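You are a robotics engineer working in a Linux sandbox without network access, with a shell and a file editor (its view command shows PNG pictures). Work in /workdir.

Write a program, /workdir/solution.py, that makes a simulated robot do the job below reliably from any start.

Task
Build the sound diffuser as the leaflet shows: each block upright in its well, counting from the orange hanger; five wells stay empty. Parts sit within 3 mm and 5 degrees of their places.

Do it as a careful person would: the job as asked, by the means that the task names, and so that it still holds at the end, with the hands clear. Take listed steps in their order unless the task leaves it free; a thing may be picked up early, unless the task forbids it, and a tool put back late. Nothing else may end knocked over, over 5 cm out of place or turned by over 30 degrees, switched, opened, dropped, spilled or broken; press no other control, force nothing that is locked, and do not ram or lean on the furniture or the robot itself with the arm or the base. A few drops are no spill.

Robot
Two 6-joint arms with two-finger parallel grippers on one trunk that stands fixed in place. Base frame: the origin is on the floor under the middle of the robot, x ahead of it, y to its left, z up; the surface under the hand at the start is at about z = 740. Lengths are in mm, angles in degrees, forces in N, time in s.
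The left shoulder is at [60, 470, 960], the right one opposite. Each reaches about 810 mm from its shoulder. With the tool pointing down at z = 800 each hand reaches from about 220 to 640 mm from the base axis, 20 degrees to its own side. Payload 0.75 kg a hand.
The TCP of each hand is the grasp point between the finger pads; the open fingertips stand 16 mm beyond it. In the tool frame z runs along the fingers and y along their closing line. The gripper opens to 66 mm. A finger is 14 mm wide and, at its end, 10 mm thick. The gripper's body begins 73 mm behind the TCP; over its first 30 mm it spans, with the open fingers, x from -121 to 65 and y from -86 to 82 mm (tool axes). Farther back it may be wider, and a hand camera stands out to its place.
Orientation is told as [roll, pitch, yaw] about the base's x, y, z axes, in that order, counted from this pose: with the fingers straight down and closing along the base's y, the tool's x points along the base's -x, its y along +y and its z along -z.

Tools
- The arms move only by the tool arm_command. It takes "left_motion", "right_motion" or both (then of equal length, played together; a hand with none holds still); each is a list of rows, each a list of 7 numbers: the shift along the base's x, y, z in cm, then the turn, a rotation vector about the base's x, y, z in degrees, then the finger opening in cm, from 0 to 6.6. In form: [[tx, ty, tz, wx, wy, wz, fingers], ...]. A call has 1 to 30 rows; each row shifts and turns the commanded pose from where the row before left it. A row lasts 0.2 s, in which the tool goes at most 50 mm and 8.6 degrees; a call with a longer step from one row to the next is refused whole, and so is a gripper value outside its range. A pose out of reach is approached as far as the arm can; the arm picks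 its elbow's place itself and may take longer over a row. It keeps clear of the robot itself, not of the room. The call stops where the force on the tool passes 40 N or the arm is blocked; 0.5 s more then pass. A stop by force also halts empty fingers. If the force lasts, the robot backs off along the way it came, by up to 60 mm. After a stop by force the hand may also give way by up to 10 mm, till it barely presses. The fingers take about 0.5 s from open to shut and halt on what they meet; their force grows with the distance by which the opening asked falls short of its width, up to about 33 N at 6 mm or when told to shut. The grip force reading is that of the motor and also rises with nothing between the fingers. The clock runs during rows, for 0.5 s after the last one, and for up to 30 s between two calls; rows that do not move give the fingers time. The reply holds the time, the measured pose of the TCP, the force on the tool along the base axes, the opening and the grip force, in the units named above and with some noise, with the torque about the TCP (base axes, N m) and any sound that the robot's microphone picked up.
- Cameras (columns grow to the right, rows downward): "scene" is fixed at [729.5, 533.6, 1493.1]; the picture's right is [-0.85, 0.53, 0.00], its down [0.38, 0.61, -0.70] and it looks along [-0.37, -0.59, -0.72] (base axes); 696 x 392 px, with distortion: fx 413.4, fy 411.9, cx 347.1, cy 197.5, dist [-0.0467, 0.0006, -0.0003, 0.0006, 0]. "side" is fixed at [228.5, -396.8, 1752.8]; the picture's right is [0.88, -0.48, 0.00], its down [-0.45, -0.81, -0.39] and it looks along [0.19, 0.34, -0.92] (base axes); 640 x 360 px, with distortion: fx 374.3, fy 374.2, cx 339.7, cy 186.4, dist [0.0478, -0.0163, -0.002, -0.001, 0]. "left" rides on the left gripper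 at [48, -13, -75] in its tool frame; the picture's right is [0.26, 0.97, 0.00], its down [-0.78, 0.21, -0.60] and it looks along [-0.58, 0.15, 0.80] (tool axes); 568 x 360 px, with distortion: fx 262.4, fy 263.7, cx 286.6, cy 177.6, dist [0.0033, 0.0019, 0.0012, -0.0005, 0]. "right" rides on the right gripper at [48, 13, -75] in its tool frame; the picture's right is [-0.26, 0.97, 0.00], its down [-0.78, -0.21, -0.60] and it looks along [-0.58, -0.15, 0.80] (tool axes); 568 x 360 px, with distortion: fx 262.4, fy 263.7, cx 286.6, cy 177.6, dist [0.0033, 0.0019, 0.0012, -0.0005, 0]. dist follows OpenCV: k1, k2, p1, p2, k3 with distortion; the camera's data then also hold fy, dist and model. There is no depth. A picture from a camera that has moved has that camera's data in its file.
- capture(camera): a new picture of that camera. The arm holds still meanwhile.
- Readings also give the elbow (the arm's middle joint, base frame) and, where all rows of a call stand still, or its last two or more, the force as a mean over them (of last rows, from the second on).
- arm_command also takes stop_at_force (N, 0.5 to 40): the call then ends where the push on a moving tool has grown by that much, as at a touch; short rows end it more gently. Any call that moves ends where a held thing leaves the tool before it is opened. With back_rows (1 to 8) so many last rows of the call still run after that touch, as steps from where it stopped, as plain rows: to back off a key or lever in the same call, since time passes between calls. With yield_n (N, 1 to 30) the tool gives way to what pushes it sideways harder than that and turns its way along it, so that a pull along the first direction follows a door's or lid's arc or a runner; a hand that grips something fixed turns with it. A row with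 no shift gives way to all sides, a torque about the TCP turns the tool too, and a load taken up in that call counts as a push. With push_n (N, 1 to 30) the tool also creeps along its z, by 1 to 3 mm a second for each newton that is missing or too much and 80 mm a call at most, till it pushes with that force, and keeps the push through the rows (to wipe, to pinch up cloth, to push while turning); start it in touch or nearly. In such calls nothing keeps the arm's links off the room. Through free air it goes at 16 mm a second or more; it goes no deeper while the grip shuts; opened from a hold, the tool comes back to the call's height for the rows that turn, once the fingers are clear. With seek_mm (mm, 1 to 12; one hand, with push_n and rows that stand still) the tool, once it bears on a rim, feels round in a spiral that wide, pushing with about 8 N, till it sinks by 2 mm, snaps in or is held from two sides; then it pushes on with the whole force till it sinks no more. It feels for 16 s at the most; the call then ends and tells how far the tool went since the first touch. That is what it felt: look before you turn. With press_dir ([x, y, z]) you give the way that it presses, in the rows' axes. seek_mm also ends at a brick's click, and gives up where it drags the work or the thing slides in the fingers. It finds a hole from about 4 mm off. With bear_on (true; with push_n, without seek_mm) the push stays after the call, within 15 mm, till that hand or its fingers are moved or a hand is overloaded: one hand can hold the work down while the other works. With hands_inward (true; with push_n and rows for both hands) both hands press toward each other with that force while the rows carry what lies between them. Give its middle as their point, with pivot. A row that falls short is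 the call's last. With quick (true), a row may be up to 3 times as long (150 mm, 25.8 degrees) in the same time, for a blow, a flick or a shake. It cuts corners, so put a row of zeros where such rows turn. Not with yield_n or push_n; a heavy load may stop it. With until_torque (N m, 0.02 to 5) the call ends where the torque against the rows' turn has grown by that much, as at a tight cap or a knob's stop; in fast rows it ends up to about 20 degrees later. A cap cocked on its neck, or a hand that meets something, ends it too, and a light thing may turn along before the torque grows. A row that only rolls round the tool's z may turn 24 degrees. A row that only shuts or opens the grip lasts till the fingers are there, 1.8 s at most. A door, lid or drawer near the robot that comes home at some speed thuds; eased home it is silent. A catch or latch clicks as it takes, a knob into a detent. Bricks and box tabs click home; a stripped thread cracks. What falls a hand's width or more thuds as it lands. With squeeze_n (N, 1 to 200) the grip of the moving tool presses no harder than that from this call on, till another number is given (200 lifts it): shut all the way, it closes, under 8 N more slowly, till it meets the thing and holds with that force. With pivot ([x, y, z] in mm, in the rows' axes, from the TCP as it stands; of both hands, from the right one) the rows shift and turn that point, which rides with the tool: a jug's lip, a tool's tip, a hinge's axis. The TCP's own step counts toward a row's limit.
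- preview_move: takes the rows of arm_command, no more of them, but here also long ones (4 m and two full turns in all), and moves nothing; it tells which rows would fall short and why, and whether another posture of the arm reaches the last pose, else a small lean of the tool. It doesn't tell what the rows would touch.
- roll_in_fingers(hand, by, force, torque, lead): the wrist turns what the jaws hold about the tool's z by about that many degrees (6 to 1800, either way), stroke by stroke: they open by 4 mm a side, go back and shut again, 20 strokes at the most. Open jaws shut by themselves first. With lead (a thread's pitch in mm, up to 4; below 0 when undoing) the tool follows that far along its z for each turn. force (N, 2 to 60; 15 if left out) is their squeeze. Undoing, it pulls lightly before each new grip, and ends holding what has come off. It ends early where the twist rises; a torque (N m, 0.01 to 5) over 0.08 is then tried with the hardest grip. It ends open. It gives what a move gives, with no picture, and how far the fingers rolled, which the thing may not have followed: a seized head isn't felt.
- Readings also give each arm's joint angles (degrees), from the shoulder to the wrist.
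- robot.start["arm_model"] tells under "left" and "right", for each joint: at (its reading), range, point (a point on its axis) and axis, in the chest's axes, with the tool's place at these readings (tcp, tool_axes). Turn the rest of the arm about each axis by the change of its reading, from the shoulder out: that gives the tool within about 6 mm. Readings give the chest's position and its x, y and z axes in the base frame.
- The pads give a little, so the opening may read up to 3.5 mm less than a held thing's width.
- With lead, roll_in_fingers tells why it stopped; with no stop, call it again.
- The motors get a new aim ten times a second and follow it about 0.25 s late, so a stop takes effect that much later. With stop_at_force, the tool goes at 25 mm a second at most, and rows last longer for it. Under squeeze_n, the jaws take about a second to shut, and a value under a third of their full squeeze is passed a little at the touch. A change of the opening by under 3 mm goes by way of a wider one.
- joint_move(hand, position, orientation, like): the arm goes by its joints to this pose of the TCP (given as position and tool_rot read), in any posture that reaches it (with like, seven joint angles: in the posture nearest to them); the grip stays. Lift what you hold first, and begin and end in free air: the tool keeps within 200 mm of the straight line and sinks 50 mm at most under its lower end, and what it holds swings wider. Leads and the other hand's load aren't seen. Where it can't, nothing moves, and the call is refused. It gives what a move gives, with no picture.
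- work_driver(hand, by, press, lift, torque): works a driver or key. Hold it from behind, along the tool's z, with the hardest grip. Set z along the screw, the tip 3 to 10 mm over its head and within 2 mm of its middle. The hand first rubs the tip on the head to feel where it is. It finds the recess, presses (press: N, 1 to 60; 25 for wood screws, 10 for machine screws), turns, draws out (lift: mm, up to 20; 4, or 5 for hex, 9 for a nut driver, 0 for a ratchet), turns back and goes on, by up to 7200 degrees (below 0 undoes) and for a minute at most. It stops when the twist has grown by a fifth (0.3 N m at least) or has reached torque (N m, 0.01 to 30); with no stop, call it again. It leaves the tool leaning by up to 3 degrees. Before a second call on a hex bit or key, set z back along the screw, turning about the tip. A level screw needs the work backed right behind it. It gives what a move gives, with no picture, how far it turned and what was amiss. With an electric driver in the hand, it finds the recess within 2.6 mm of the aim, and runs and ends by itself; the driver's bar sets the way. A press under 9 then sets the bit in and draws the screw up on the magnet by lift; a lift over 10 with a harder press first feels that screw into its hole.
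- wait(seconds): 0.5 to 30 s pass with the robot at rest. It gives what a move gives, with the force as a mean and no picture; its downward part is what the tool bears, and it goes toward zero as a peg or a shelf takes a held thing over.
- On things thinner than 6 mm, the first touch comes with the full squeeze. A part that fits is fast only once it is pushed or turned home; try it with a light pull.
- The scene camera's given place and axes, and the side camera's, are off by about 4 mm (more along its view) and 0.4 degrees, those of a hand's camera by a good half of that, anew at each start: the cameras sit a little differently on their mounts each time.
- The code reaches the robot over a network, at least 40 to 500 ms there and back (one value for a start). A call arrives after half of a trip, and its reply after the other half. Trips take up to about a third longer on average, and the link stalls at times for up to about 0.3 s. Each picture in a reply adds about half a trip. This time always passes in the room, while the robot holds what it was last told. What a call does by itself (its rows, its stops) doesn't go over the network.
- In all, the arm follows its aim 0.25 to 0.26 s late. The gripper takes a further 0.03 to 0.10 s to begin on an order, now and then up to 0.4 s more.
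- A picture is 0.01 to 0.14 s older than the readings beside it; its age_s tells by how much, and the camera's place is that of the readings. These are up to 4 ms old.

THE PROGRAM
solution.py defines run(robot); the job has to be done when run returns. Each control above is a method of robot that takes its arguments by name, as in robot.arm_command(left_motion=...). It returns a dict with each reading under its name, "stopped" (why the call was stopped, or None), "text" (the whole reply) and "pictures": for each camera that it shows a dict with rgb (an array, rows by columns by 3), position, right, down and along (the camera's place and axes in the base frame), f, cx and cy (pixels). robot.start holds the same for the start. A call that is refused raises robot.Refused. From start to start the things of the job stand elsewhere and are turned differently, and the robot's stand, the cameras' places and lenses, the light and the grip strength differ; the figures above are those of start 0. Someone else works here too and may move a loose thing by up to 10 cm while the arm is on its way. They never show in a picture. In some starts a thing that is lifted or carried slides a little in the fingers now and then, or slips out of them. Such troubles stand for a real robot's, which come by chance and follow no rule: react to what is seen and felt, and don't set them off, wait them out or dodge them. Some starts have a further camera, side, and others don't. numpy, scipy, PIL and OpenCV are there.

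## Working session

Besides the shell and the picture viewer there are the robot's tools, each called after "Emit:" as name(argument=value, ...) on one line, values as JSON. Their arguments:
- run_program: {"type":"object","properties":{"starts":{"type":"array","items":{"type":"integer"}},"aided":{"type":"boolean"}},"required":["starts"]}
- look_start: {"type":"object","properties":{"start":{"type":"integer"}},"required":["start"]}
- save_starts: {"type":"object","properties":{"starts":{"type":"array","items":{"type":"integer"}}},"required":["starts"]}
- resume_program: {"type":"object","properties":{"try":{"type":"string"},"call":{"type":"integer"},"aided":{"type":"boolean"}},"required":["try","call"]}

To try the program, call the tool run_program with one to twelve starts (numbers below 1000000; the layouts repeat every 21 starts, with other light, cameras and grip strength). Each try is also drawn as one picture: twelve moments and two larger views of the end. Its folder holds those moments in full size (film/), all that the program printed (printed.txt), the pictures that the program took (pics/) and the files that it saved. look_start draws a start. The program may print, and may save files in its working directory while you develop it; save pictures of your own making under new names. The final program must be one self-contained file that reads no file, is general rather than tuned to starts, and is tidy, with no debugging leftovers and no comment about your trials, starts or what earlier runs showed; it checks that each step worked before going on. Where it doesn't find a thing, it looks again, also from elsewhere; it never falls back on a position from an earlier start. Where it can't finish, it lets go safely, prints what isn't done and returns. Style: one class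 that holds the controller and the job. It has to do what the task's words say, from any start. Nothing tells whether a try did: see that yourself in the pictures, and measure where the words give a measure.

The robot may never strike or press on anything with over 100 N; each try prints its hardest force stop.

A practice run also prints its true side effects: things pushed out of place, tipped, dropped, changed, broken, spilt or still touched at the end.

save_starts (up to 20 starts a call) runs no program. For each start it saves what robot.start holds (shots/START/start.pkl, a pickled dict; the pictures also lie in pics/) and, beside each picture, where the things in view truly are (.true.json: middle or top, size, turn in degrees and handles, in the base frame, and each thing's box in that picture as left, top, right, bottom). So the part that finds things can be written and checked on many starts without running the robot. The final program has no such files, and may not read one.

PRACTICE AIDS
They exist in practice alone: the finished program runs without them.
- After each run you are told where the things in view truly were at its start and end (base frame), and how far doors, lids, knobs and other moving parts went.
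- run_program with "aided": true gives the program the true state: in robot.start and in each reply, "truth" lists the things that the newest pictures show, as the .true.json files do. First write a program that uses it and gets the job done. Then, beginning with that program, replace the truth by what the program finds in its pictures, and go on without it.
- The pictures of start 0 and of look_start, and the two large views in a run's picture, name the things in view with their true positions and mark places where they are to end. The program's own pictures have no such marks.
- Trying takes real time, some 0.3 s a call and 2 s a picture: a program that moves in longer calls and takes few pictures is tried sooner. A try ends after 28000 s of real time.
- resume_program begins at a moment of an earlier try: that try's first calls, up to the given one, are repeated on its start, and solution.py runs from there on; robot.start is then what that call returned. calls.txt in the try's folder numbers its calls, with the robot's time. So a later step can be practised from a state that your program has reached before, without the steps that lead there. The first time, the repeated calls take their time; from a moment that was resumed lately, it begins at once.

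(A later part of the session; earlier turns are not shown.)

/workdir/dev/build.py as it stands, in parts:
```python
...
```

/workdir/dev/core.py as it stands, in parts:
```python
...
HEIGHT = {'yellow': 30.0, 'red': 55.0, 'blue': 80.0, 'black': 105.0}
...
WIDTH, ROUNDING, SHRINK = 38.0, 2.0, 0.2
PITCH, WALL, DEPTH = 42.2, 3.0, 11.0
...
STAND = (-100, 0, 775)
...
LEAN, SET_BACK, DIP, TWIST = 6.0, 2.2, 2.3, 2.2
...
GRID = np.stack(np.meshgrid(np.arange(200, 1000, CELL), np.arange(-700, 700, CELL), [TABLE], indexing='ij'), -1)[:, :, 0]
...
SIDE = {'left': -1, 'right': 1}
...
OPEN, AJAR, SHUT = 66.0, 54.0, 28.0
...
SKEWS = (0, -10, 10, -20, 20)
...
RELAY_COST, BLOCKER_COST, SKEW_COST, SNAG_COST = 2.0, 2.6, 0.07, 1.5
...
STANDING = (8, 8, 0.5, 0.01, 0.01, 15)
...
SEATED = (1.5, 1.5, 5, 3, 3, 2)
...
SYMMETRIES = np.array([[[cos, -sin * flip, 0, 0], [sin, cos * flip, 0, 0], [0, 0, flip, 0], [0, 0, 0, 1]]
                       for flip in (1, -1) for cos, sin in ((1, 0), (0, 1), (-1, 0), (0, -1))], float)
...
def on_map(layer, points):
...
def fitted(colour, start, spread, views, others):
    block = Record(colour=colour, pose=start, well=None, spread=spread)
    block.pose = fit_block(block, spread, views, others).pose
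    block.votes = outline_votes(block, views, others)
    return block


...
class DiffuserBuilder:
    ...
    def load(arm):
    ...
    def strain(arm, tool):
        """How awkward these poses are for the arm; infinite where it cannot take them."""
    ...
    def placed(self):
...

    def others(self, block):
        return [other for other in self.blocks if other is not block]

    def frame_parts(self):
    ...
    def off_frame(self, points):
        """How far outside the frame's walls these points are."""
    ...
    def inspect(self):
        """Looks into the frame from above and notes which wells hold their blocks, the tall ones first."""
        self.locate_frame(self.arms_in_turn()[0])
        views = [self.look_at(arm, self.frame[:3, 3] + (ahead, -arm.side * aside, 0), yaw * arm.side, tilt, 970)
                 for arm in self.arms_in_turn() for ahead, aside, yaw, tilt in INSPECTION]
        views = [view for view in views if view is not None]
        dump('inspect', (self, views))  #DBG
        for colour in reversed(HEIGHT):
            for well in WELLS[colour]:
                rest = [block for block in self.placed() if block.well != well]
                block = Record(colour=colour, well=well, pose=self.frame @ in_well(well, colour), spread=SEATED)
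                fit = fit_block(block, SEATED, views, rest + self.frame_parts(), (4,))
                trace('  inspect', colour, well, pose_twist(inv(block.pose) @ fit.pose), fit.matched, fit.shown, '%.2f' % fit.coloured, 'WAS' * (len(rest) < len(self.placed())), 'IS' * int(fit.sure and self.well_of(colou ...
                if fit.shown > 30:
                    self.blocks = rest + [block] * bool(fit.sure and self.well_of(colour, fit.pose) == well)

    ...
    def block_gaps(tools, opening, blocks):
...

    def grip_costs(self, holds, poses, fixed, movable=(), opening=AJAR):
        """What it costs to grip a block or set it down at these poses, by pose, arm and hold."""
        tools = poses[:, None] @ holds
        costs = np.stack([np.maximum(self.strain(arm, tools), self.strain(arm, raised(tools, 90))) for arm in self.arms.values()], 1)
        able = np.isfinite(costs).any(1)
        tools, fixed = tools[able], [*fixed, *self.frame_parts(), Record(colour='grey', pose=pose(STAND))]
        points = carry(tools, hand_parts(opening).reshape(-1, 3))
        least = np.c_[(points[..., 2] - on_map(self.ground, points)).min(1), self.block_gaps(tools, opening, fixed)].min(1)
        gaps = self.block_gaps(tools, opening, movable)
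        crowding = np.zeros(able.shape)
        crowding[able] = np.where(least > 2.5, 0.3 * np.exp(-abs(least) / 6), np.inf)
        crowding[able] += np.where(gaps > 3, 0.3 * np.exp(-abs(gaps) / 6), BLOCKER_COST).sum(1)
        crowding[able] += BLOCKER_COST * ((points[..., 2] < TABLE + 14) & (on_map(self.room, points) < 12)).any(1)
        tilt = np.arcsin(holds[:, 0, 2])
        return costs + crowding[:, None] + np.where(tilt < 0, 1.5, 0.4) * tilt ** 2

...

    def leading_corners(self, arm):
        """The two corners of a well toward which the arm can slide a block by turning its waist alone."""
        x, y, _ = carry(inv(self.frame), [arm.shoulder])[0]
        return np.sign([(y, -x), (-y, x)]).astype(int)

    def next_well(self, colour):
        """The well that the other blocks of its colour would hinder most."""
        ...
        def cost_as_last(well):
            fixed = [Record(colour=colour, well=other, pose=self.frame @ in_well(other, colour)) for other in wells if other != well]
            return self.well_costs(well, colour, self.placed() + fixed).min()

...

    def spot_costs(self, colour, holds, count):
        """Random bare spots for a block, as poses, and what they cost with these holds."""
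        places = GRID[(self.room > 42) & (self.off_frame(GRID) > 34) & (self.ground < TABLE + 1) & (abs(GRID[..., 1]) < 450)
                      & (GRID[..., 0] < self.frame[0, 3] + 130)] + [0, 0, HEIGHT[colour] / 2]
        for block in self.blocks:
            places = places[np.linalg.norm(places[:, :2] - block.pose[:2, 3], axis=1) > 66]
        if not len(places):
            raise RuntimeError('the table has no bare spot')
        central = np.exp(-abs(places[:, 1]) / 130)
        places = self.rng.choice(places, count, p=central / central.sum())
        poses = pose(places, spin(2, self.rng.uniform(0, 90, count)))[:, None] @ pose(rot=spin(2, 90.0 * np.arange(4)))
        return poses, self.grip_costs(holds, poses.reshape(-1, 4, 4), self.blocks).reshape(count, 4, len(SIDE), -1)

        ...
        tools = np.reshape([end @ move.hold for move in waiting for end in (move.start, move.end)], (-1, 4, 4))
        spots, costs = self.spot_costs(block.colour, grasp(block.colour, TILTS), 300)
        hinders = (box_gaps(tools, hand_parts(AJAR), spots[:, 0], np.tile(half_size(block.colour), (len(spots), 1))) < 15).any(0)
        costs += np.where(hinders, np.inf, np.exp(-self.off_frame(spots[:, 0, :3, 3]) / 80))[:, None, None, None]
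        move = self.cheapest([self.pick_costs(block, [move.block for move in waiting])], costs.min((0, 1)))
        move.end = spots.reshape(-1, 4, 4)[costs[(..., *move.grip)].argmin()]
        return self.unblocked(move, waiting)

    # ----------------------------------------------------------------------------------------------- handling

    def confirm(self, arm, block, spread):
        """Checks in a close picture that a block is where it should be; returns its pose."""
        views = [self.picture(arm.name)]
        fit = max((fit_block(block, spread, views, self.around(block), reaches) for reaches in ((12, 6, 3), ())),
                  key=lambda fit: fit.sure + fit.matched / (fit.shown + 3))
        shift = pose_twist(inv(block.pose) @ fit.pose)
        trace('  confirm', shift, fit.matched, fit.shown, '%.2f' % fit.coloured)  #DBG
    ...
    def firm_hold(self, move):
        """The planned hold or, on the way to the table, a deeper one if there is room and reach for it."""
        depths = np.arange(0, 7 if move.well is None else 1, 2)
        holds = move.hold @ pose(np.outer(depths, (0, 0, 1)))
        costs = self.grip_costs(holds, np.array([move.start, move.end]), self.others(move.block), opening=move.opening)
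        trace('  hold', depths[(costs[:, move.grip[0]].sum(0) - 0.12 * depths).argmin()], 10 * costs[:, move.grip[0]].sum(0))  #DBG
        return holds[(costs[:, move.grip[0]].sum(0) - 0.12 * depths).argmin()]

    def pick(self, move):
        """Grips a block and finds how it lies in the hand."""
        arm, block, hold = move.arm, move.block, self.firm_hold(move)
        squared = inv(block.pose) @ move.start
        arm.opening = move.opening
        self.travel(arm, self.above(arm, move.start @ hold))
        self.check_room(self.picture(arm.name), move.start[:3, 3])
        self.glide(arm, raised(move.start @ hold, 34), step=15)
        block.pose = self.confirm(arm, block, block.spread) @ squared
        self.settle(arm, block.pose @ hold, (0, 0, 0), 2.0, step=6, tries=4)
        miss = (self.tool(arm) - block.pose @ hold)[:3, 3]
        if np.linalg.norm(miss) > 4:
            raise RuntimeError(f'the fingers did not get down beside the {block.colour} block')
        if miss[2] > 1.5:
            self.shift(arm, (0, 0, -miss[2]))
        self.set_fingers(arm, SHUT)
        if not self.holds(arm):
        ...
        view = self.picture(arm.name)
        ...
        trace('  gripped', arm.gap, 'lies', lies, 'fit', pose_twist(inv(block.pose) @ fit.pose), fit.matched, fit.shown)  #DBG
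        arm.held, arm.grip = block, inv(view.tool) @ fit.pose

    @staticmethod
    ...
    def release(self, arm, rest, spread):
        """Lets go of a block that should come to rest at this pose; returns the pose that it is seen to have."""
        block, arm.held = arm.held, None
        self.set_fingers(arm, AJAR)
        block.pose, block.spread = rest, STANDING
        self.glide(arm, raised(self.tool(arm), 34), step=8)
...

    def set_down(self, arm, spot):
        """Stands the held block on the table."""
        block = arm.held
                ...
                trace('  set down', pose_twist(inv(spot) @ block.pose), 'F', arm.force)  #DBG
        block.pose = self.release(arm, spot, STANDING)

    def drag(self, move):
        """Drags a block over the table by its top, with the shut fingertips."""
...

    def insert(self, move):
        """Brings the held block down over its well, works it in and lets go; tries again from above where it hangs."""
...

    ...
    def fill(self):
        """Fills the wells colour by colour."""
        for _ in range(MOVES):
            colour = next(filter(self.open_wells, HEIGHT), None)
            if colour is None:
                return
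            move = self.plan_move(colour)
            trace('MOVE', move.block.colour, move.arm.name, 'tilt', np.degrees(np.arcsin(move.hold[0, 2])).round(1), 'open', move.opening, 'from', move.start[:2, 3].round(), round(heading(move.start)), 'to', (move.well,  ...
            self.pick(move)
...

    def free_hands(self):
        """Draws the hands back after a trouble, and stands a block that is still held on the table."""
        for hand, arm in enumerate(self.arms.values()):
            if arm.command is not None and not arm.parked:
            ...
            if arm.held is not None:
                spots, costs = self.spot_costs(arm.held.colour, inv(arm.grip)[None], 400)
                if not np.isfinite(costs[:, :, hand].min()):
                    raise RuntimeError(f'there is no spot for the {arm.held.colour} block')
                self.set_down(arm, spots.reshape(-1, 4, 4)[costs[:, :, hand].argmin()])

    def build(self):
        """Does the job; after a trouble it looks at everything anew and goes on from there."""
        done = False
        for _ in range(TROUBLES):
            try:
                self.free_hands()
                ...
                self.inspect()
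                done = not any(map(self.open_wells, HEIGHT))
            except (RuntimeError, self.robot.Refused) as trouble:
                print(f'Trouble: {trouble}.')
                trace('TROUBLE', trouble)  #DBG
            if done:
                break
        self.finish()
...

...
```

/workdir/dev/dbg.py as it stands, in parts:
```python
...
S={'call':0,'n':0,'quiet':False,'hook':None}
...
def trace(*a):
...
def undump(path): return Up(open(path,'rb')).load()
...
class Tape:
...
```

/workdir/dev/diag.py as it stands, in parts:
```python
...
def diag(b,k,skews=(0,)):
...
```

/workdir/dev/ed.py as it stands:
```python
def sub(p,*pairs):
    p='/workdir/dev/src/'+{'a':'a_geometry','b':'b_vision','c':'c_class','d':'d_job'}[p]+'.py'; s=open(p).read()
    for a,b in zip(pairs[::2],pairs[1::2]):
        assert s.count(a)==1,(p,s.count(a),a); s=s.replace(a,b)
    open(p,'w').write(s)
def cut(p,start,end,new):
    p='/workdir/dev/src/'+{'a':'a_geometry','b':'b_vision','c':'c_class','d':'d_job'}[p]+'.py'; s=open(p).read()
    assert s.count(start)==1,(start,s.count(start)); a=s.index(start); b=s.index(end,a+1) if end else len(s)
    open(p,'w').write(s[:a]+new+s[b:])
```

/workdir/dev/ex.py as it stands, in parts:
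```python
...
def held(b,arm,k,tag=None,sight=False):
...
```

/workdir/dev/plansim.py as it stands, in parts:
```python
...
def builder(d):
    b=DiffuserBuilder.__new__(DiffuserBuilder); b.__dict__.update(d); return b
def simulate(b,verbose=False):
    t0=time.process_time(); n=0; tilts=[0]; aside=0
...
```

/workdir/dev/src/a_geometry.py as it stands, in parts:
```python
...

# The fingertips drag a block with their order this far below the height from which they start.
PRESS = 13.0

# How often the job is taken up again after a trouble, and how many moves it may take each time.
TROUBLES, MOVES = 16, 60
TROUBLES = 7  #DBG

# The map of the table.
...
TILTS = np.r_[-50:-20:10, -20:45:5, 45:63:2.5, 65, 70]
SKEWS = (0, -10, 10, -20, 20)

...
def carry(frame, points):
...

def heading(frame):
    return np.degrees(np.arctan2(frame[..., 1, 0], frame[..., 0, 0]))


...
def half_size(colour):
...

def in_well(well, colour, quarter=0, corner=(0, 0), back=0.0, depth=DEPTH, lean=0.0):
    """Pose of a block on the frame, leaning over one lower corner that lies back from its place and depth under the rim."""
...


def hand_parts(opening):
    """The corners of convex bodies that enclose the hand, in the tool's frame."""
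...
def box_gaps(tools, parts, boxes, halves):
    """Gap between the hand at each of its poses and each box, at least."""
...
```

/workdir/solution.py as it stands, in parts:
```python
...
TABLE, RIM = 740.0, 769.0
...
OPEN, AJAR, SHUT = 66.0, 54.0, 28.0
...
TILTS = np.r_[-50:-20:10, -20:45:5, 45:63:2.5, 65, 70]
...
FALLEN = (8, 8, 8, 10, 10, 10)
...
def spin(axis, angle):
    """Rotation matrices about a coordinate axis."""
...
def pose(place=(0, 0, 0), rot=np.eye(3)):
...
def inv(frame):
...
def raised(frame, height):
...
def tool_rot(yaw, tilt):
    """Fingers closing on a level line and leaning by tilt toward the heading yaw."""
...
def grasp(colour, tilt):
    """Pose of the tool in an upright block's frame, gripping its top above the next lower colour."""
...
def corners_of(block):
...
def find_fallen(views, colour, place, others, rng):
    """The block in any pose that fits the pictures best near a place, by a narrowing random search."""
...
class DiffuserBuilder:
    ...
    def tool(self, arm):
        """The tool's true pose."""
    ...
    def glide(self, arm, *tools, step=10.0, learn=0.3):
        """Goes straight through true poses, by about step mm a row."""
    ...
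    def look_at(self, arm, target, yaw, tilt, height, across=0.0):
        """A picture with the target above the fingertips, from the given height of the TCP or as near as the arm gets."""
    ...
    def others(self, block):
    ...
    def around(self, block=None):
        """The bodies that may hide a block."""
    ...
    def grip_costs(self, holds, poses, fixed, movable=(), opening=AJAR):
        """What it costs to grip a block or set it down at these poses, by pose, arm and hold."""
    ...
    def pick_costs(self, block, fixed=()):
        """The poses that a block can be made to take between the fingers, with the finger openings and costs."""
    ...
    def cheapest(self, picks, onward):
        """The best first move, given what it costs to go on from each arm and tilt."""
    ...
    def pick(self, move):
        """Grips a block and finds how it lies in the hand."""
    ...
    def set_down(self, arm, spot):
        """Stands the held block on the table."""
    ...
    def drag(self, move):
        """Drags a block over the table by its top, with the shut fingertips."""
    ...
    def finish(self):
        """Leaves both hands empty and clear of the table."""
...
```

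```bash
cd /workdir/dev; grep -n "MOVE\|confirm" ../runs/026_start1/out.txt | tail -5; ls ../runs/026_start1/views | tail -8; ls ../runs/026_start1; sed -n 275,284p ../runs/026_start1/calls.txt | cut -c1-150; cat rr.py | head -30
```

```text
146: 211   confirm [ 0.9 -2.3  0.1 -0.  -0.  -0.3] 83 95 1.00
149: 216   confirm [-1.2  1.3 -0.  -0.   0.  -3.7] 13 87 0.00
181: 262   confirm [-0.9  0.5  0.3 -0.  -0.  -0.9] 71 80 1.00
197: 282   confirm [-0.2  0.1  0.1  0.5 -0.4  0.5] 53 60 1.00
201: 287   confirm [ 0.4  0.7  0.2 -0.  -0.  -0. ] 56 69 1.00
0265.pkl
0268.pkl
0271.pkl
0282.pkl
0285.pkl
0287.pkl
0290.pkl
0295.pkl
calls.txt
film
film.png
out.txt
pics
printed.txt
servo.pkl
solution.py
survey_0094.pkl
survey_0256.pkl
views
275 600.1 s arm_command
276 601.4 s arm_command
277 602.5 s arm_command
278 604.8 s arm_command
279 606.9 s arm_command
280 608.6 s arm_command
281 610.8 s arm_command
282 611.0 s capture
283 613.7 s arm_command
284 618.5 s arm_command
from dv import *
import core
def make(r,crease):
  def block_edges(half, eye):
    parts = []
    for axis, a, b in product(range(3), (-1, 1), (-1, 1)):
        tangent, first, second = np.roll(np.eye(3), -axis, 0) * [[1], [a], [b]]
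        shown = [eye @ first > half @ abs(first), eye @ second > half @ abs(second)]
        if any(shown) and (crease or not all(shown)):
            centre = (first + second) * (half - r)
            way = first + second if all(shown) else np.cross(tangent, eye - centre)
            way = way / np.linalg.norm(way) * np.sign(way @ (first + second))
            along = np.linspace(3 - half[axis], half[axis] - 3, int(half[axis] / 2))[:, None]
            parts.append(np.c_[centre + r * way + along * tangent,
                               np.tile(np.r_[tangent, first - second if all(shown) else way, not all(shown)], (len(along), 1))])
    table = np.concatenate(parts)
    return table[:, :3], table[:, 3:6], table[:, 6:9], table[:, 9] > 0
  return block_edges
if __name__=='__main__':
  K,fr,arm=log(10,1)
  for crease in (1,0):
    for r in (0,1,1.5,2,2.5,3):
        core.block_edges=make(r,crease); R=[]
        for v in K[:12]:
            tool=v.pose@inv(DiffuserBuilder.mount(arm)); k=Record(colour='yellow',pose=v.block)
            f=fit_block(k,(3,3,3,3,3,3),[v],[],(10,5,3)); k.pose=f.pose;f=fit_block(k,(3,3,3,3,3,3),[v],[],(3,)); R.append(np.r_[pose_twist(inv(tool)@f.pose@pose(rot=DOWN)),f.matched,f.shown])
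            if v is K[0]: z=np.r_[f.pose[2,3]-755,np.degrees(f.pose[2,:2])]
        R=np.array(R); print(crease,r,R.mean(0),R.std(0)[:6],z)
```

```bash
cd /workdir/dev; cat >> dbg.py <<'E'
def restore(cls,robot,run,call):
    import glob
    f=[f for f in sorted(glob.glob(f'/workdir/runs/{run}/survey_*.pkl')) if int(f[-8:-4])<=call][-1]
    d,_=undump(f); b=cls.__new__(cls); b.__dict__.update(d); b.robot=Tape(robot); S['call']=call
    if int(f[-8:-4])<call:
        _,b.frame,b.blocks,A=undump(f'/workdir/runs/{run}/views/{call:04d}.pkl')
        for n,a in A.items(): vars(b.arms[n]).update(a)
    return b
E
cat > t_drag.py <<'E'

def run(robot):
    from dbg import restore
    b=restore(DiffuserBuilder,robot,'026_start1',282)
    def refind(k,place,arm):
        V=[b.look_at(arm,np.r_[place[:2],TABLE],y*arm.side,t,990) for y,t in ((0,0),(60,0),(30,20))]; V=[v for v in V if v is not None]
        f=find_fallen(V,k.colour,np.r_[place[:2],TABLE+19],b.around(k),b.rng); trace('  refound',f.pose[:3,3],f.pose[:3,2],f.votes); return f
    for arm,colour,p in ((b.arms['left'],'blue',np.array([475,200,740.])),):
        hand=int(arm.name=='right')
        rad=np.degrees(np.arctan2(*(p-arm.shoulder)[1::-1]))
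        spots=pose((*p[:2],TABLE+19),spin(2,np.arange(0,360,30))@spin(1,90))
        k=min([k for k in b.blocks if k.colour==colour],key=lambda k:k.pose[0,3])
        c=b.grip_costs(grasp(colour,TILTS),spots,b.others(k))
        m=b.cheapest([b.pick_costs(k)],c.min(0)); spot=m.end=spots[c[(...,*m.grip)].argmin()]; trace('cost',m.cost,m.grip)
        b.pick(m); b.set_down(arm,spot); k.spread=FALLEN
        for tilt,way in ((0,0),(0,180),(0,90),(0,-90),(60,0),(60,180),(60,-90),(35,90),(70,0),(70,180)):
            f=refind(k,k.pose[:3,3],arm); k.pose=f.pose
            top=np.r_[k.pose[:2,3],corners_of(k)[:,2].max()+3+7*np.sin(np.radians(tilt))]
            sh=spin(2,rad+way)@[40,0,0]
            H=inv(k.pose)@pose(top,tool_rot(rad+np.arange(-90,91,15),np.full(13,tilt)))@pose((0,0,-16))
            c=b.grip_costs(H,np.array([k.pose,pose(sh)@k.pose]),b.others(k),opening=0)[:,hand].sum(0)
            m=Record(arm=arm,block=k,start=k.pose,end=pose(sh)@k.pose,hold=H[c.argmin()],opening=0.0)
            trace('DRAG',tilt,way,'yaw',c.argmin()*15-90,'from',k.pose[:3,3],k.pose[:3,2],'to',m.end[:3,3])
            if not np.isfinite(c.min()): trace('skip'); continue
            try: b.drag(m); k.pose=pose(sh*.7)@k.pose
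            except RuntimeError as e: trace('TROUBLE',e); arm.opening=AJAR; b.glide(arm,raised(b.tool(arm),40))
        refind(k,k.pose[:3,3],arm)
    b.finish()
E
python build.py dev; cat t_drag.py >> ../solution.py
```

```text
(no output)
```

Emit:
resume_program(try="026_start1", call=282, aided=true)

```text
start 1: the program ran to its end; ended at 996 s after 176 calls; force stops 0; side effects: none; picture: runs/027_start1/film.png
truly, at the start (base frame, mm): diffuser block middle [338.0, 325.0, 780.0], turned 42.0 degrees; diffuser block middle [562.0, -198.0, 767.0], turned 90.0 degrees; diffuser block middle [443.0, -170.0, 792.0], turned 62.0 degrees; diffuser block middle [296.0, -38.0, 755.0], turned 8.0 degrees; diffuser block middle [429.0, 266.0, 755.0], turned 141.0 degrees; diffuser block middle [646.0, -226.0, 792.0], turned -37.0 degrees; diffuser block middle [618.0, 302.0, 780.0], turned -142.0 degrees; diffuser block middle [488.0, -281.0, 767.0], turned 21.0 degrees; diffuser block middle [343.0, -281.0, 792.0], turned -35.0 degrees; diffuser block middle [645.0, -366.0, 767.0], turned -128.0 degrees; diffuser block middle [314.0, 123.0, 755.0], turned 13.0 degrees; diffuser block middle [549.0, 290.0, 780.0], turned 164.0 degrees; diffuser block middle [669.0, 143.0, 780.0], turned 175.0 degrees; diffuser block middle [688.0, 224.0, 755.0], turned -96.0 degrees; diffuser block middle [534.0, -130.0, 767.0], turned -127.0 degrees; diffuser block middle [725.0, -294.0, 792.0], turned 68.0 degrees
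truly, at the end (base frame, mm): diffuser block middle [489.0, 219.0, 759.0], turned 101.0 degrees; diffuser block middle [562.0, -198.0, 767.0], turned 90.0 degrees; diffuser block middle [443.0, -170.0, 792.0], turned 62.0 degrees; diffuser block middle [548.0, -64.0, 773.0], turned 0.0 degrees; diffuser block middle [465.0, -22.0, 773.0], turned 0.0 degrees; diffuser block middle [646.0, -226.0, 792.0], turned -37.0 degrees; diffuser block middle [442.0, 317.0, 780.0], turned 135.0 degrees; diffuser block middle [488.0, -281.0, 767.0], turned 21.0 degrees; diffuser block middle [343.0, -281.0, 792.0], turned -35.0 degrees; diffuser block middle [645.0, -366.0, 767.0], turned -128.0 degrees; diffuser block middle [423.0, 21.0, 773.0], turned -90.0 degrees; diffuser block middle [549.0, 290.0, 780.0], turned 164.0 degrees; diffuser block middle [669.0, 143.0, 780.0], turned 175.0 degrees; diffuser block middle [688.0, 224.0, 755.0], turned -96.0 degrees; diffuser block middle [534.0, -130.0, 767.0], turned -127.0 degrees; diffuser block middle [725.0, -294.0, 792.0], turned 68.0 degrees
```

```bash
cd /workdir/runs; d=$(ls -d 027*); echo $d; grep "cost\|DRAG\|refound\|pressed\|dragged\|TROUBLE\|skip" $d/out.txt | cut -c1-170
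```

```text
027_start1
 282 cost 1.503033368574958 (np.int64(0), np.int64(16))
 308   refound [473.  200.3 758.7] [1. 0. 0.] (np.int64(300), np.float64(0.0))
 308 DRAG 0 0 yaw -15 from [473.  200.3 758.7] [1. 0. 0.] to [506.6 178.5 758.7]
 314   pressed [ 0.4 -0.6 -6.3] F [-0.2  0.5 12.9]
 315   dragged [ 0.7 -0.8 -6.2] F [-11.9   8.1   7.9]
 323   refound [506.8 178.3 759.9] [-1.  0. -0.] (np.int64(299), np.float64(0.3))
 323 DRAG 0 180 yaw -15 from [506.8 178.3 759.9] [-1.  0. -0.] to [473.2 200.1 759.9]
 329   pressed [ 1.3 -0.3 -7.4] F [ 0.7 -0.1 10.4]
 330   dragged [ 2.5 -3.5 -7.5] F [ 9.9 -6.5 -0.3]
 338   refound [475.2 196.8 758.7] [ 1. -0.  0.] (np.int64(300), np.float64(0.0))
 338 DRAG 0 90 yaw 30 from [475.2 196.8 758.7] [ 1. -0.  0.] to [497.  230.3 758.7]
 344   pressed [ 0.2 -1.8 -6.1] F [-10.6   7.6  10.6]
 345   dragged [ -1.9 -12.2  -6. ] F [-8.5 -0.4  6.9]
 353   refound [511.  220.  760.3] [ 1. -0.  0.] (np.int64(161), np.float64(45.8))
 353 DRAG 0 -90 yaw 45 from [511.  220.  760.3] [ 1. -0.  0.] to [489.2 186.5 760.3]
 359   pressed [-0.1  0.5 -9.2] F [ 2.2 -0.7  9. ]
 360   dragged [ 4.   0.7 -9.2] F [-7.9  6.8  4.7]
 368   refound [491.7 208.6 758.3] [1. 0. 0.] (np.int64(280), np.float64(6.0))
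 368 DRAG 60 0 yaw 75 from [491.7 208.6 758.3] [1. 0. 0.] to [525.2 186.8 758.3]
 374   pressed [ 2.6 -1.5 -5.5] F [-4.6  5.7  8.5]
 375   dragged [-2.  -4.8 -6. ] F [-9.3  8.9  8. ]
 383   refound [498.1 201.3 758.8] [-1. -0. -0.] (np.int64(281), np.float64(5.699999999999999))
 383 DRAG 60 180 yaw 90 from [498.1 201.3 758.8] [-1. -0. -0.] to [464.5 223.1 758.8]
 389   pressed [ 2.3 -1.2 -6. ] F [-7.4  9.3  8.4]
 390   dragged [ 1.7 -1.8 -6.2] F [ 7.1 -8.2  0.8]
 398   refound [498.  201.3 758.8] [1. 0. 0.] (np.int64(277), np.float64(6.9))
 398 DRAG 60 -90 yaw 75 from [498.  201.3 758.8] [1. 0. 0.] to [476.2 167.7 758.8]
 404   pressed [ 3.3 -1.5 -6.2] F [-5.6  6.7  8.9]
 405   dragged [ -0.8  -0.7 -13.6] F [-5.6 10.   4.9]
 413   refound [487.  215.7 758.6] [ 1.  -0.1  0. ] (np.int64(278), np.float64(6.6))
 413 DRAG 35 90 yaw 45 from [487.  215.7 758.6] [ 1.  -0.1  0. ] to [508.8 249.2 758.6]
 419   pressed [ 3.5 -1.1 -6.8] F [-7.3  5.6 10.4]
 420   dragged [ 1.3 -6.2 -6.3] F [ 4.1 -5.3  0.3]
 428   refound [511.6 222.4 759.1] [ 1. -0.  0.] (np.int64(153), np.float64(60.0))
 428 DRAG 70 0 yaw -90 from [511.6 222.4 759.1] [ 1. -0.  0.] to [545.1 200.6 759.1]
 428 skip
 434   refound [513.7 222.9 761. ] [ 1.  -0.   0.1] (np.int64(142), np.float64(64.0))
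 434 DRAG 70 180 yaw 60 from [513.7 222.9 761. ] [ 1.  -0.   0.1] to [480.2 244.7 761. ]
 441   pressed [  0.7  -0.3 -10.1] F [-4.8  5.5  6.2]
 442   dragged [  1.2  -1.7 -10.3] F [ 4.8 -5.9 -4.8]
 450   refound [492.  223.  759.1] [-1.  0. -0.] (np.int64(270), np.float64(9.0))
```

```bash
cd /workdir/dev; python - <<'E'
from ed import *
cut('d',"    def drag(self, move):","    def insert(self, move):","")
sub('a',"""# The fingertips drag a block with their order this far below the height from which they start.
PRESS = 13.0

""","",
"SKEWS = (0, -10, 10, -20, 20)","SKEWS = (0, -10, 10, -20, 20, -28, 28)",
"""# How often the job is taken up again after a trouble, and how many moves it may take each time.
TROUBLES, MOVES = 16, 60
TROUBLES = 7  #DBG
""","""# How often the job is taken up again, how often it is gone through to the end, and how many moves it may take each time.
ROUNDS, PASSES, MOVES = 20, 4, 60
""",
"""def heading(frame):""","""def lying_grasps(colour):
    \"\"\"Poses of the tool for gripping a block anywhere as it lies with its x downward, and how unsafe each is.\"\"\"
    places = np.linspace(-1, 1, 5) * (HEIGHT[colour] / 2 - 9)
    tilt, along, depth = np.array(list(product(range(20, 161, 10), places, (6, 11, 18, 28)))).T
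    holds = pose(np.c_[depth - WIDTH / 2, 0 * depth, along], tool_rot(0, tilt)) @ pose((0, 0, -16))
    return holds, 9 * np.exp(-depth / 6) + abs(holds[:, 2, 3]) / 60


def heading(frame):""",
"""def in_well(""","""def in_well(""")
sub('b',"block = Record(colour=colour, pose=start, well=None, spread=spread)","block = Record(colour=colour, pose=start, well=None, spread=spread, stuck=False)")
sub('c',"pose=self.frame @ in_well(well, colour), spread=SEATED)","pose=self.frame @ in_well(well, colour), spread=SEATED, stuck=False)",
"""    def others(self, block):""","""    def loose(self):
        return [block for block in self.blocks if block.well is None and not block.stuck]

    def fixed(self):
        return [block for block in self.blocks if block.well is not None or block.stuck]

    def others(self, block):""")
cut('d',"    def grip_costs(","    def leading_corners(",'''    def grip_costs(self, tools, fixed, movable=(), opening=AJAR):
        """What it costs to grip or let go with the tool at these poses, given by place and hold: by place, arm and hold."""
        costs = np.stack([np.maximum(self.strain(arm, tools), self.strain(arm, raised(tools, 90))) for arm in self.arms.values()], 1)
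        able = np.isfinite(costs).any(1)
        tools, fixed = tools[able], [*fixed, *self.frame_parts(), Record(colour='grey', pose=pose(STAND))]
        points = carry(tools, hand_parts(opening).reshape(-1, 3))
        least = np.c_[(points[..., 2] - on_map(self.ground, points)).min(1), self.block_gaps(tools, opening, fixed)].min(1)
        gaps, tilt = self.block_gaps(tools, opening, movable), -np.arcsin(np.clip(tools[:, 2, 0], -1, 1))
        crowding = np.zeros(able.shape)
        crowding[able] = (np.where(least > 2.5, 0.3 * np.exp(-abs(least) / 6), np.inf)
                          + np.where(gaps > 3, 0.3 * np.exp(-abs(gaps) / 6), BLOCKER_COST).sum(1)
                          + BLOCKER_COST * ((points[..., 2] < TABLE + 14) & (on_map(self.room, points) < 12)).any(1)
                          + np.where(tilt < 0, 1.5, 0.4) * tilt ** 2)
        return costs + crowding[:, None]

    def pick_costs(self, block, fixed, holds=None):
        """The poses that a block can be made to take between the fingers, with the finger openings and costs."""
        holds = grasp(block.colour, TILTS) if holds is None else holds
        movable = [other for other in self.others(block) if not any(other is body for body in fixed)]
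        ways = np.array([way for way in block.pose @ SYMMETRIES if abs(way[2, 1]) < 0.75 and (way @ holds)[:, 2, 2].min() < -0.7])
        pivots = carry(ways, holds[:, :3, 3] * [0, 0, 1])
        pick = Record(block=block, holds=holds, movable=movable, poses=[], openings=[], costs=[])
        for skew in SKEWS if self.off_frame(block.pose[:3, 3]) > 0 else SKEWS[:1]:
            deeper = pose(np.outer(ways[:, 2, 2], (0.3 * abs(skew), 0, 0)))
            turned = pose(pivots, spin(2, skew)) @ pose(-pivots) @ (ways @ deeper)[:, None]
            tools, opening = turned @ holds, min(AJAR + abs(skew) / 2, OPEN)
            astride = self.block_gaps(tools.reshape(-1, 4, 4), opening, [block]).reshape(len(ways), -1) > 3
            turning = np.where(astride, SKEW_COST * abs(skew) * np.where(tools[..., 2, 2] < -0.72, 10, 1), np.inf)
            pick.poses += list(turned)
            pick.openings += [opening] * len(ways)
            pick.costs += list(self.grip_costs(tools, fixed, movable, opening) + turning[:, None])
        pick.costs = np.array(pick.costs)
        return pick

    def well_costs(self, well, colour, fixed, movable=()):
        """What it costs to fill a well, by quarter turn, leading corner, arm and tilt."""
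        holds, quarters = grasp(colour, TILTS), np.arange(4)[:, None]
        upright = self.grip_costs(self.frame @ in_well(well, colour, quarters) @ holds, fixed, movable)
        stands = {block.well: HEIGHT[block.colour] - DEPTH for block in fixed}
        costs = np.stack([upright, upright], 1)
        for hand, arm in enumerate(self.arms.values()):
            for index, corner in enumerate(self.leading_corners(arm)):
                tools = self.frame @ in_well(well, colour, quarters, corner, 0, 0, LEAN) @ holds
                brushed = sum((stands.get(tuple(well - step), 0) / 70) ** 3 for step in np.diag(corner))
                costs[:, index, hand] += 0.5 * self.strain(arm, tools) + brushed + SNAG_COST * self.snags[well, arm.name, tuple(corner)]
        return costs

''')
sub('d',"self.well_costs(well, colour, self.placed() + fixed).min()","self.well_costs(well, colour, self.placed() + fixed).min()")
cut('d',"    def spot_costs(","    # ----------------------------------------------------------------------------------------------- handling",'''    def spot_costs(self, colour, holds, count, lying=False):
        """Random bare spots for a block, each as four poses, and what they cost with these holds."""
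        rest = spin(1, 90.0 * lying)
        extent = abs(rest) @ half_size(colour)
        radius = np.hypot(*extent[:2])
        places = GRID[(self.room > radius + 15) & (self.off_frame(GRID) > radius + 7) & (self.ground < TABLE + 1)
                      & (abs(GRID[..., 1]) < 450) & (GRID[..., 0] < self.frame[0, 3] + 130)] + [0, 0, extent[2]]
        for block in self.blocks:
            away = np.linalg.norm(places[:, :2] - block.pose[:2, 3], axis=1)
            places = places[away > radius + 12 + np.linalg.norm((corners_of(block) - block.pose[:3, 3])[:, :2], axis=1).max()]
        if not len(places):
            raise RuntimeError('the table has no bare spot')
        central = np.exp(-abs(places[:, 1]) / 130)
        places = self.rng.choice(places, count, p=central / central.sum())
        poses = pose(places[:, None], spin(2, self.rng.uniform(0, 90, (count, 1)) + 90 * np.arange(4)) @ rest)
        return poses, self.grip_costs(poses.reshape(-1, 1, 4, 4) @ holds, self.blocks).reshape(count, 4, len(SIDE), -1)

    def cheapest(self, picks, onward):
        """The best first move, given what it costs to go on from each arm and hold."""
        pick = min(picks, key=lambda pick: (pick.costs + onward).min())
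        way, hand, hold = np.unravel_index((pick.costs + onward).argmin(), pick.costs.shape)
        return Record(block=pick.block, start=pick.poses[way][hold], opening=pick.openings[way], arm=list(self.arms.values())[hand],
                      hold=pick.holds[hold], grip=(hand, hold), cost=(pick.costs + onward).min(), movable=pick.movable, well=None)

    def plan_move(self):
        """The next move: of a block that lies awkwardly, or else toward a well of the first colour that is left."""
        awkward = [block for block in self.loose() if block.spread == FALLEN]
        if awkward:
            return self.aside(max(awkward, key=lambda block: block.pose[2, 3]), [])
        colour = min((block.colour for block in self.loose()), key=HEIGHT.get)
        move = self.toward_well(colour, self.next_well(colour))
        if np.isinf(move.cost):
            return self.aside(move.block, [])
        if move.well is not None:
            fixed, filled = self.fixed(), Record(colour=colour, pose=move.end)
            for block in self.loose():
                if block is not move.block and self.off_frame(block.pose[:3, 3]) < 180:
                    if self.pick_costs(block, fixed + [filled]).costs.min() > self.pick_costs(block, fixed).costs.min() + 1.5:
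                        ahead = self.aside(block, [move])
                        return ahead if np.isfinite(ahead.cost) else self.unblocked(move, [])
        return self.unblocked(move, [])

    def toward_well(self, colour, well):
        """The best move toward filling a well: straight into it, or to a spot on the way."""
        picks = [self.pick_costs(block, self.fixed()) for block in self.loose() if block.colour == colour]
        entries = self.well_costs(well, colour, self.fixed(), self.loose())
        walled_in = np.isinf(entries.min())
        if walled_in:
            entries = self.well_costs(well, colour, [], self.blocks)
        if np.isinf(entries.min()):
            raise RuntimeError(f'no arm reaches a well for {colour}')
        move = self.cheapest(picks, entries.min((0, 1)))
        quarter, corner = np.unravel_index(entries[(..., *move.grip)].argmin(), (4, 2))
        move.well, move.quarter, move.corner = well, quarter, self.leading_corners(move.arm)[corner]
        move.end = self.frame @ in_well(well, colour, quarter)
        if walled_in:
            move.movable = self.others(move.block)
        for count, bearable in ((120, RELAY_COST), (400, 2.2 * RELAY_COST), (2000, 6 * RELAY_COST)):
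            if move.cost > bearable:
                spots, costs = self.spot_costs(colour, grasp(colour, TILTS), count)
                onward = entries.min((0, 1))
                for _ in range(2):
                    relays = costs + RELAY_COST + (costs + onward).min((1, 2, 3), keepdims=True)
                    onward = np.minimum(onward, relays.min((0, 1)))
                relay = self.cheapest(picks, relays.min((0, 1)))
                if relay.cost < move.cost:
                    move = relay
                    move.end = spots.reshape(-1, 4, 4)[relays[(..., *move.grip)].argmin()]
        return move

    def unblocked(self, move, waiting):
        """The move itself or, if another block is in its way, the move that takes that block aside."""
        gaps = self.block_gaps(np.array([move.start, move.end]) @ move.hold, move.opening, move.movable).min(0)
        return self.aside(move.movable[gaps.argmin()], waiting + [move]) if np.isfinite(move.cost) and (gaps <= 3).any() else move

    def aside(self, block, waiting):
        """A move of a block to a spot where it hinders none of the waiting moves.

        Where it cannot be stood up, it is carried as it lies; where the blocks in the frame bar that too, some come out again.
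        """
        kept = [other for other in self.others(block) if other.stuck] + [move.block for move in waiting]
        for fixed in ([other for other in self.others(block) if other.well is not None] + kept, kept):
            move = self.to_spot(self.pick_costs(block, fixed), waiting, lying=False)
            if move.cost > 3 * RELAY_COST:
                holds, risks = lying_grasps(block.colour)
                best = np.argsort(self.pick_costs(block, fixed, holds).costs.min((0, 1)) + risks)[:12]
                pick = self.pick_costs(block, fixed, holds[best])
                pick.costs += risks[best] + RELAY_COST
                move = min(move, self.to_spot(pick, waiting, lying=True), key=lambda move: move.cost)
            if np.isfinite(move.cost):
                break
            block.spread = FALLEN if block.well is None else block.spread
        return self.unblocked(move, waiting)

    def to_spot(self, pick, waiting, lying):
        """The best move to a spot that is out of the way, and from which a block that is laid down can be stood up."""
        colour = pick.block.colour
        tools = np.reshape([end @ move.hold for move in waiting for end in (move.start, move.end)], (-1, 4, 4))
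        spots, costs = self.spot_costs(colour, pick.holds, 300, lying)
        spots, costs = spots.reshape(-1, 4, 4), costs.reshape(-1, *costs.shape[2:])
        hinders = (box_gaps(tools, hand_parts(AJAR), spots, np.tile(half_size(colour), (len(spots), 1))) < 15).any(0)
        onward = np.where(hinders, np.inf, np.exp(-self.off_frame(spots[:, :3, 3]) / 80))
        if lying:
            onward += self.grip_costs(spots[:, None] @ grasp(colour, np.array([-40, -30, 45, 55])), self.blocks).min((1, 2))
        costs += onward[:, None, None]
        move = self.cheapest([pick], costs.min(0))
        move.end = spots[costs[(..., *move.grip)].argmin()]
        return move

''')
sub('d',"""        depths = np.arange(0, 7 if move.well is None else 1, 2)
""","""        depths = np.arange(0, 7 if move.well is None and move.end[2, 2] > 0.5 else 1, 2)
""",
"self.grip_costs(holds, np.array([move.start, move.end]), self.others(move.block), opening=move.opening)","self.grip_costs(np.array([[move.start], [move.end]]) @ holds, self.others(move.block), opening=move.opening)",
"        arm.held, arm.grip = block, inv(view.tool) @ fit.pose\n","        arm.held, arm.grip, block.well = block, inv(view.tool) @ fit.pose, None\n",
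"block.pose, block.spread = rest, STANDING","block.pose, block.spread = rest, spread",
'"""Stands the held block on the table."""','"""Puts the held block on the table."""',
"block.pose = self.release(arm, spot, STANDING)","block.pose = self.release(arm, spot, STANDING if spot[2, 2] > 0.5 else FALLEN)",
"""        \"\"\"Fills the wells colour by colour.\"\"\"
        for _ in range(MOVES):
            colour = next(filter(self.open_wells, HEIGHT), None)
            if colour is None:
                return
            move = self.plan_move(colour)
""","""        \"\"\"Fills the wells colour by colour, with all blocks that can be had.\"\"\"
        for _ in range(MOVES):
            if not self.loose():
                return
            move = self.plan_move()
            if np.isinf(move.cost):
                print(f'No arm can move the {move.block.colour} block at {move.block.pose[:2, 3].round()}.')
                trace('STUCK', move.block.colour, move.block.pose[:3, 3])  #DBG
                move.block.stuck = True
                continue
""",
"'cost %.1f' % move.cost)","'cost %.1f' % move.cost, 'up %.1f>%.1f' % (move.start[2, 2], move.end[2, 2]))",
"""                spots, costs = self.spot_costs(arm.held.colour, inv(arm.grip)[None], 400)
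                if not np.isfinite(costs[:, :, hand].min()):
                    raise RuntimeError(f'there is no spot for the {arm.held.colour} block')
                self.set_down(arm, spots.reshape(-1, 4, 4)[costs[:, :, hand].argmin()])
""","""                self.set_down(arm, self.any_spot(arm, hand))
""",
"""    def free_hands(self):
        \"\"\"Draws the hands back after a trouble, and stands a block that is still held on the table.\"\"\"
""","""    def any_spot(self, arm, hand):
        \"\"\"A spot for the block that an arm holds, upright if its grip allows.\"\"\"
        for lying in (False, True):
            spots, costs = self.spot_costs(arm.held.colour, inv(arm.grip)[None], 400, lying)
            if np.isfinite(costs[:, :, hand].min()):
                return spots.reshape(-1, 4, 4)[costs[:, :, hand].argmin()]
        raise RuntimeError(f'there is no spot for the {arm.held.colour} block')

    def free_hands(self):
        \"\"\"Draws the hands back after a trouble, and puts a block that is still held on the table.\"\"\"
""",
"""        done = False
        for _ in range(TROUBLES):
""","""        done, passes = False, 0
        for _ in range(ROUNDS):
""",
"                done = not any(map(self.open_wells, HEIGHT))\n","                done, passes = not any(map(self.open_wells, HEIGHT)), passes + 1\n",
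"            if done:\n                break","            if done or passes == PASSES:\n                break")
E
python build.py
python - <<'E'
s=open('/workdir/dev/plansim.py').read()
s=s.replace("b.__dict__.update(d); return b","b.__dict__.update(d)\n    for k in b.blocks: k.stuck=getattr(k,'stuck',False)\n    return b")
a=s.index('def simulate'); e=s.index("if __name__")
s=s[:a]+'''def simulate(b,verbose=False,until=None):
    t0=time.process_time(); n=0; out=[]
    while b.loose() and n<60:
        if until and until(): break
        try: m=b.plan_move()
        except RuntimeError as e: out.append('FAIL '+str(e)); break
        if np.isinf(m.cost): m.block.stuck=True; out.append('STUCK'); continue
        n+=1; T=m.start@m.hold
        out.append('%s%s%s>%s(%.1f)'%(m.block.colour[:3],'*'*(m.block.well is not None),'' if m.opening==54 else '~%d'%m.opening,'W' if m.well else 'T' if m.end[2,2]>.5 else 'L',m.cost))
        if verbose: print(out[-1],m.arm.name,'tilt %.0f'%-np.degrees(np.arcsin(T[2,0])),m.start[:2,3].round(),m.well or m.end[:2,3].round())
        m.block.pose=m.end; m.block.well=m.well; m.block.spread=STANDING if m.end[2,2]>.5 else FALLEN
    return out,time.process_time()-t0
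'''
open('/workdir/dev/plansim.py','w').write(s)
E
cat > fg.py <<'E'
from plansim import *
import dbg; dbg.S['quiet']=True
N=Counter()
for run,kind,i,s in pickle.load(open(f'/tmp/bad{sys.argv[1]}.pkl','rb')):
    b=builder(pickle.loads(s)); k=b.blocks[i]; p=k.pose.copy(); off=b.off_frame(corners_of(k)).min()
    out,t=simulate(b,until=lambda:k.stuck or k.well is not None)
    N[k.well is not None]+=1
    print(run,k.colour,kind,p[:3,3].round(),p[:2,2],'off %.0f'%off,' '.join(out[:6]),len(out),'%.0fs'%t,flush=True)
print(N)
E
(timeout 570 python fg.py 0 > o1.txt 2>&1 &) ; timeout 570 python fg.py 1 > o2.txt 2>&1; sleep 3; cat o1.txt; tail -n 3 o2.txt
```

```text
Traceback (most recent call last):
  File "/workdir/dev/fg.py", line 6, in <module>
    out,t=simulate(b,until=lambda:k.stuck or k.well is not None)
          ~~~~~~~~^^^^^^^^^^^^^^^^^^^^^^^^^^^^^^^^^^^^^^^^^^^^^^
  File "/workdir/dev/plansim.py", line 12, in simulate
    try: m=b.plan_move()
           ~~~~~~~~~~~^^
  File "/workdir/dev/core.py", line 1239, in plan_move
    return self.aside(max(awkward, key=lambda block: block.pose[2, 3]), [])
           ~~~~~~~~~~^^^^^^^^^^^^^^^^^^^^^^^^^^^^^^^^^^^^^^^^^^^^^^^^^^^^^^
  File "/workdir/dev/core.py", line 1297, in aside
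    pick = self.pick_costs(block, fixed, holds[best])
  File "/workdir/dev/core.py", line 1167, in pick_costs
    pivots = carry(ways, holds[:, :3, 3] * [0, 0, 1])
  File "/workdir/dev/core.py", line 143, in carry
    return np.asarray(points, float) @ np.swapaxes(frame[..., :3, :3], -1, -2) + frame[..., None, :3, 3]
                                                   ~~~~~^^^^^^^^^^^^^
IndexError: too many indices for array: array is 1-dimensional, but 2 were indexed
    return np.asarray(points, float) @ np.swapaxes(frame[..., :3, :3], -1, -2) + frame[..., None, :3, 3]
                                                   ~~~~~^^^^^^^^^^^^^
IndexError: too many indices for array: array is 1-dimensional, but 2 were indexed
```

```bash
cd /workdir/dev; python - <<'E'
from ed import *
sub('d',"(way @ holds)[:, 2, 2].min() < -0.7]","(way @ holds)[:, 2, 2].min() <= 0]")
E
python build.py
(timeout 570 python fg.py 0 > o1.txt 2>&1 &) ; timeout 570 python fg.py 1 > o2.txt 2>&1; sleep 3; cat o1.txt; tail -n 3 o2.txt
```

```text
22 yellow free [716. 298. 759.] [ 0.04 -1.  ] off 151 STUCK 1 9s
22 yellow free [714. 257. 759.] [0.2  0.98] off 115 STUCK 1 8s
22 red free [ 616. -119.  759.] [ 0.99 -0.17] off 15 red>T(2.1) red>W(0.4) 2 5s
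22 red free [330.  62. 759.] [-0.47  0.88] off 4 red>L(4.4) red>T(1.3) red>W(0.7) 3 10s
22 black free [702.  38. 759.] [0.86 0.52] off 70 STUCK 1 8s
22 black free [ 740. -301.  759.] [ 0.52 -0.85] off 164 STUCK 1 8s
24 yellow free [324. -13. 759.] [0.96 0.27] off 16 yel>L(3.5) yel>T(4.5) yel>W(1.1) 3 11s
24 yellow free [671.  96. 759.] [0.51 0.86] off 74 STUCK 1 7s
24 red free [ 710. -172.  759.] [ 0.54 -0.84] off 106 STUCK 1 8s
24 red free [ 709. -119.  759.] [ 0.73 -0.68] off 103 STUCK 1 7s
24 red free [656. -32. 759.] [-0.71  0.7 ] off 50 STUCK 1 8s
24 blue touch [316.  85. 759.] [0.98 0.19] off -0 blu>L(3.2) blu>T(1.2) blu>W(0.8) 3 11s
24 blue touch [328.   1. 759.] [-0.31  0.95] off 1 blu~59>L(13.9) blu>T(1.2) blu>W(1.5) 3 9s
24 blue free [841. 213. 759.] [0.91 0.41] off 224 STUCK 1 8s
26 yellow free [378.  26. 759.] [ 1.   -0.03] off 22 yel>L(6.4) yel>T(2.0) yel>W(0.7) 3 10s
26 yellow free [326. -52. 759.] [0.04 1.  ] off 15 yel>L(6.7) yel>T(1.5) yel>W(0.3) 3 10s
26 yellow touch [410.   8. 759.] [-0.95 -0.32] off -0 yel>L(7.1) red>T(0.3) yel~59>T(4.9) yel>W(1.3) 4 14s
26 black free [ 736. -191.  759.] [ 0.96 -0.27] off 105 bla~59>T(8.9) yel>W(1.3) yel>T(5.1) yel>W(0.2) red>W(0.2) red>W(0.1) 17 32s
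26 yellow free [652. -61. 755.] [0. 0.] off 56 yel~66>W(3.2) 1 3s
26 yellow free [ 663. -113.  759.] [ 0.23 -0.97] off 66 STUCK 1 7s
26 red free [ 736. -478.  759.] [ 0.11 -0.99] off 220 STUCK 1 10s
26 blue free [605.  76. 759.] [-0.85 -0.53] off 54 blu*>T(0.7) STUCK 2 18s
26 blue free [649.  13. 759.] [-0.49 -0.87] off 38 red*>T(0.4) STUCK 2 15s
26 blue free [283. -27. 759.] [-0.86  0.51] off 34 blu>L(3.5) blu>T(1.4) blu>W(1.1) 3 6s
28 yellow free [317. -79. 759.] [0.87 0.49] off 20 yel>L(4.7) yel>L(4.1) yel>L(3.1) yel>T(1.3) yel>W(0.4) yel>W(0.3) 6 20s
28 yellow free [303. -97. 759.] [-0.53 -0.85] off 32 yel>L(4.5) yel>L(4.0) yel>L(3.1) yel>T(1.3) yel>W(0.4) yel>W(0.3) 6 23s
28 yellow free [613.  78. 759.] [0.73 0.68] off 42 STUCK 1 6s
28 red touch [ 373. -205.  759.] [ 0.96 -0.28] off 7 red>L(6.4) red>T(1.4) red>W(0.2) 3 7s
28 black free [ 723. -460.  759.] [ 0.13 -0.99] off 225 STUCK 1 5s
29 black touch [335.  -8. 759.] [0.1  0.99] off 8 bla>L(6.1) bla>T(1.1) yel>W(0.7) yel>W(0.7) yel>W(0.3) yel>W(0.5) 19 46s
29 yellow free [349.  46. 759.] [ 0.99 -0.11] off 1 yel>L(3.3) yel>T(1.6) yel>W(0.7) 3 12s
29 red free [658.  60. 759.] [-0.4  -0.92] off 48 STUCK 1 9s
29 red free [645.  91. 759.] [-0.86 -0.51] off 31 STUCK 1 9s
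29 blue free [654.   1. 759.] [-0.59  0.8 ] off 34 STUCK 1 8s
29 blue free [346. 145. 759.] [-0.96 -0.29] off 8 blu>L(3.2) blu>T(1.3) blu>W(0.2) 3 10s
32 yellow free [676.  47. 759.] [0.98 0.18] off 81 STUCK 1 8s
32 yellow free [703.  40. 759.] [0.14 0.99] off 105 STUCK 1 8s
32 yellow free [320.  21. 759.] [-0.49  0.87] off 19 yel>L(3.3) yel>T(1.6) yel>W(0.9) yel>W(0.5) 4 13s
32 yellow free [324.  -7. 759.] [0.05 1.  ] off 20 yel>L(6.1) yel>T(1.9) yel>W(0.5) 3 10s
32 yellow touch [339.  -4. 759.] [0.45 0.89] off 0 yel>L(6.1) yel>T(1.8) bla>T(0.1) yel>W(0.2) 4 14s
32 red free [ 644. -163.  759.] [-0.55  0.84] off 36 STUCK 1 7s
32 blue free [360. 117. 759.] [ 0.91 -0.41] off 8 blu>L(3.1) blu>T(1.2) blu>W(0.4) 3 9s
32 blue touch [318.  23. 759.] [0.88 0.48] off 1 blu>L(2.9) blu>T(1.2) blu>T(2.2) blu>W(0.1) 4 10s
31 yellow free [ 675. -184.  759.] [ 0.76 -0.65] off 78 yel~64>L(19.8) yel>T(1.3) yel>T(2.4) yel>W(0.2) 4 11s
31 red touch [ 603. -202.  759.] [0.95 0.31] off 1 red>L(3.8) red>T(1.4) red>W(0.2) 3 10s
31 blue free [777. 180. 759.] [ 0.42 -0.91] off 185 STUCK 1 9s
```

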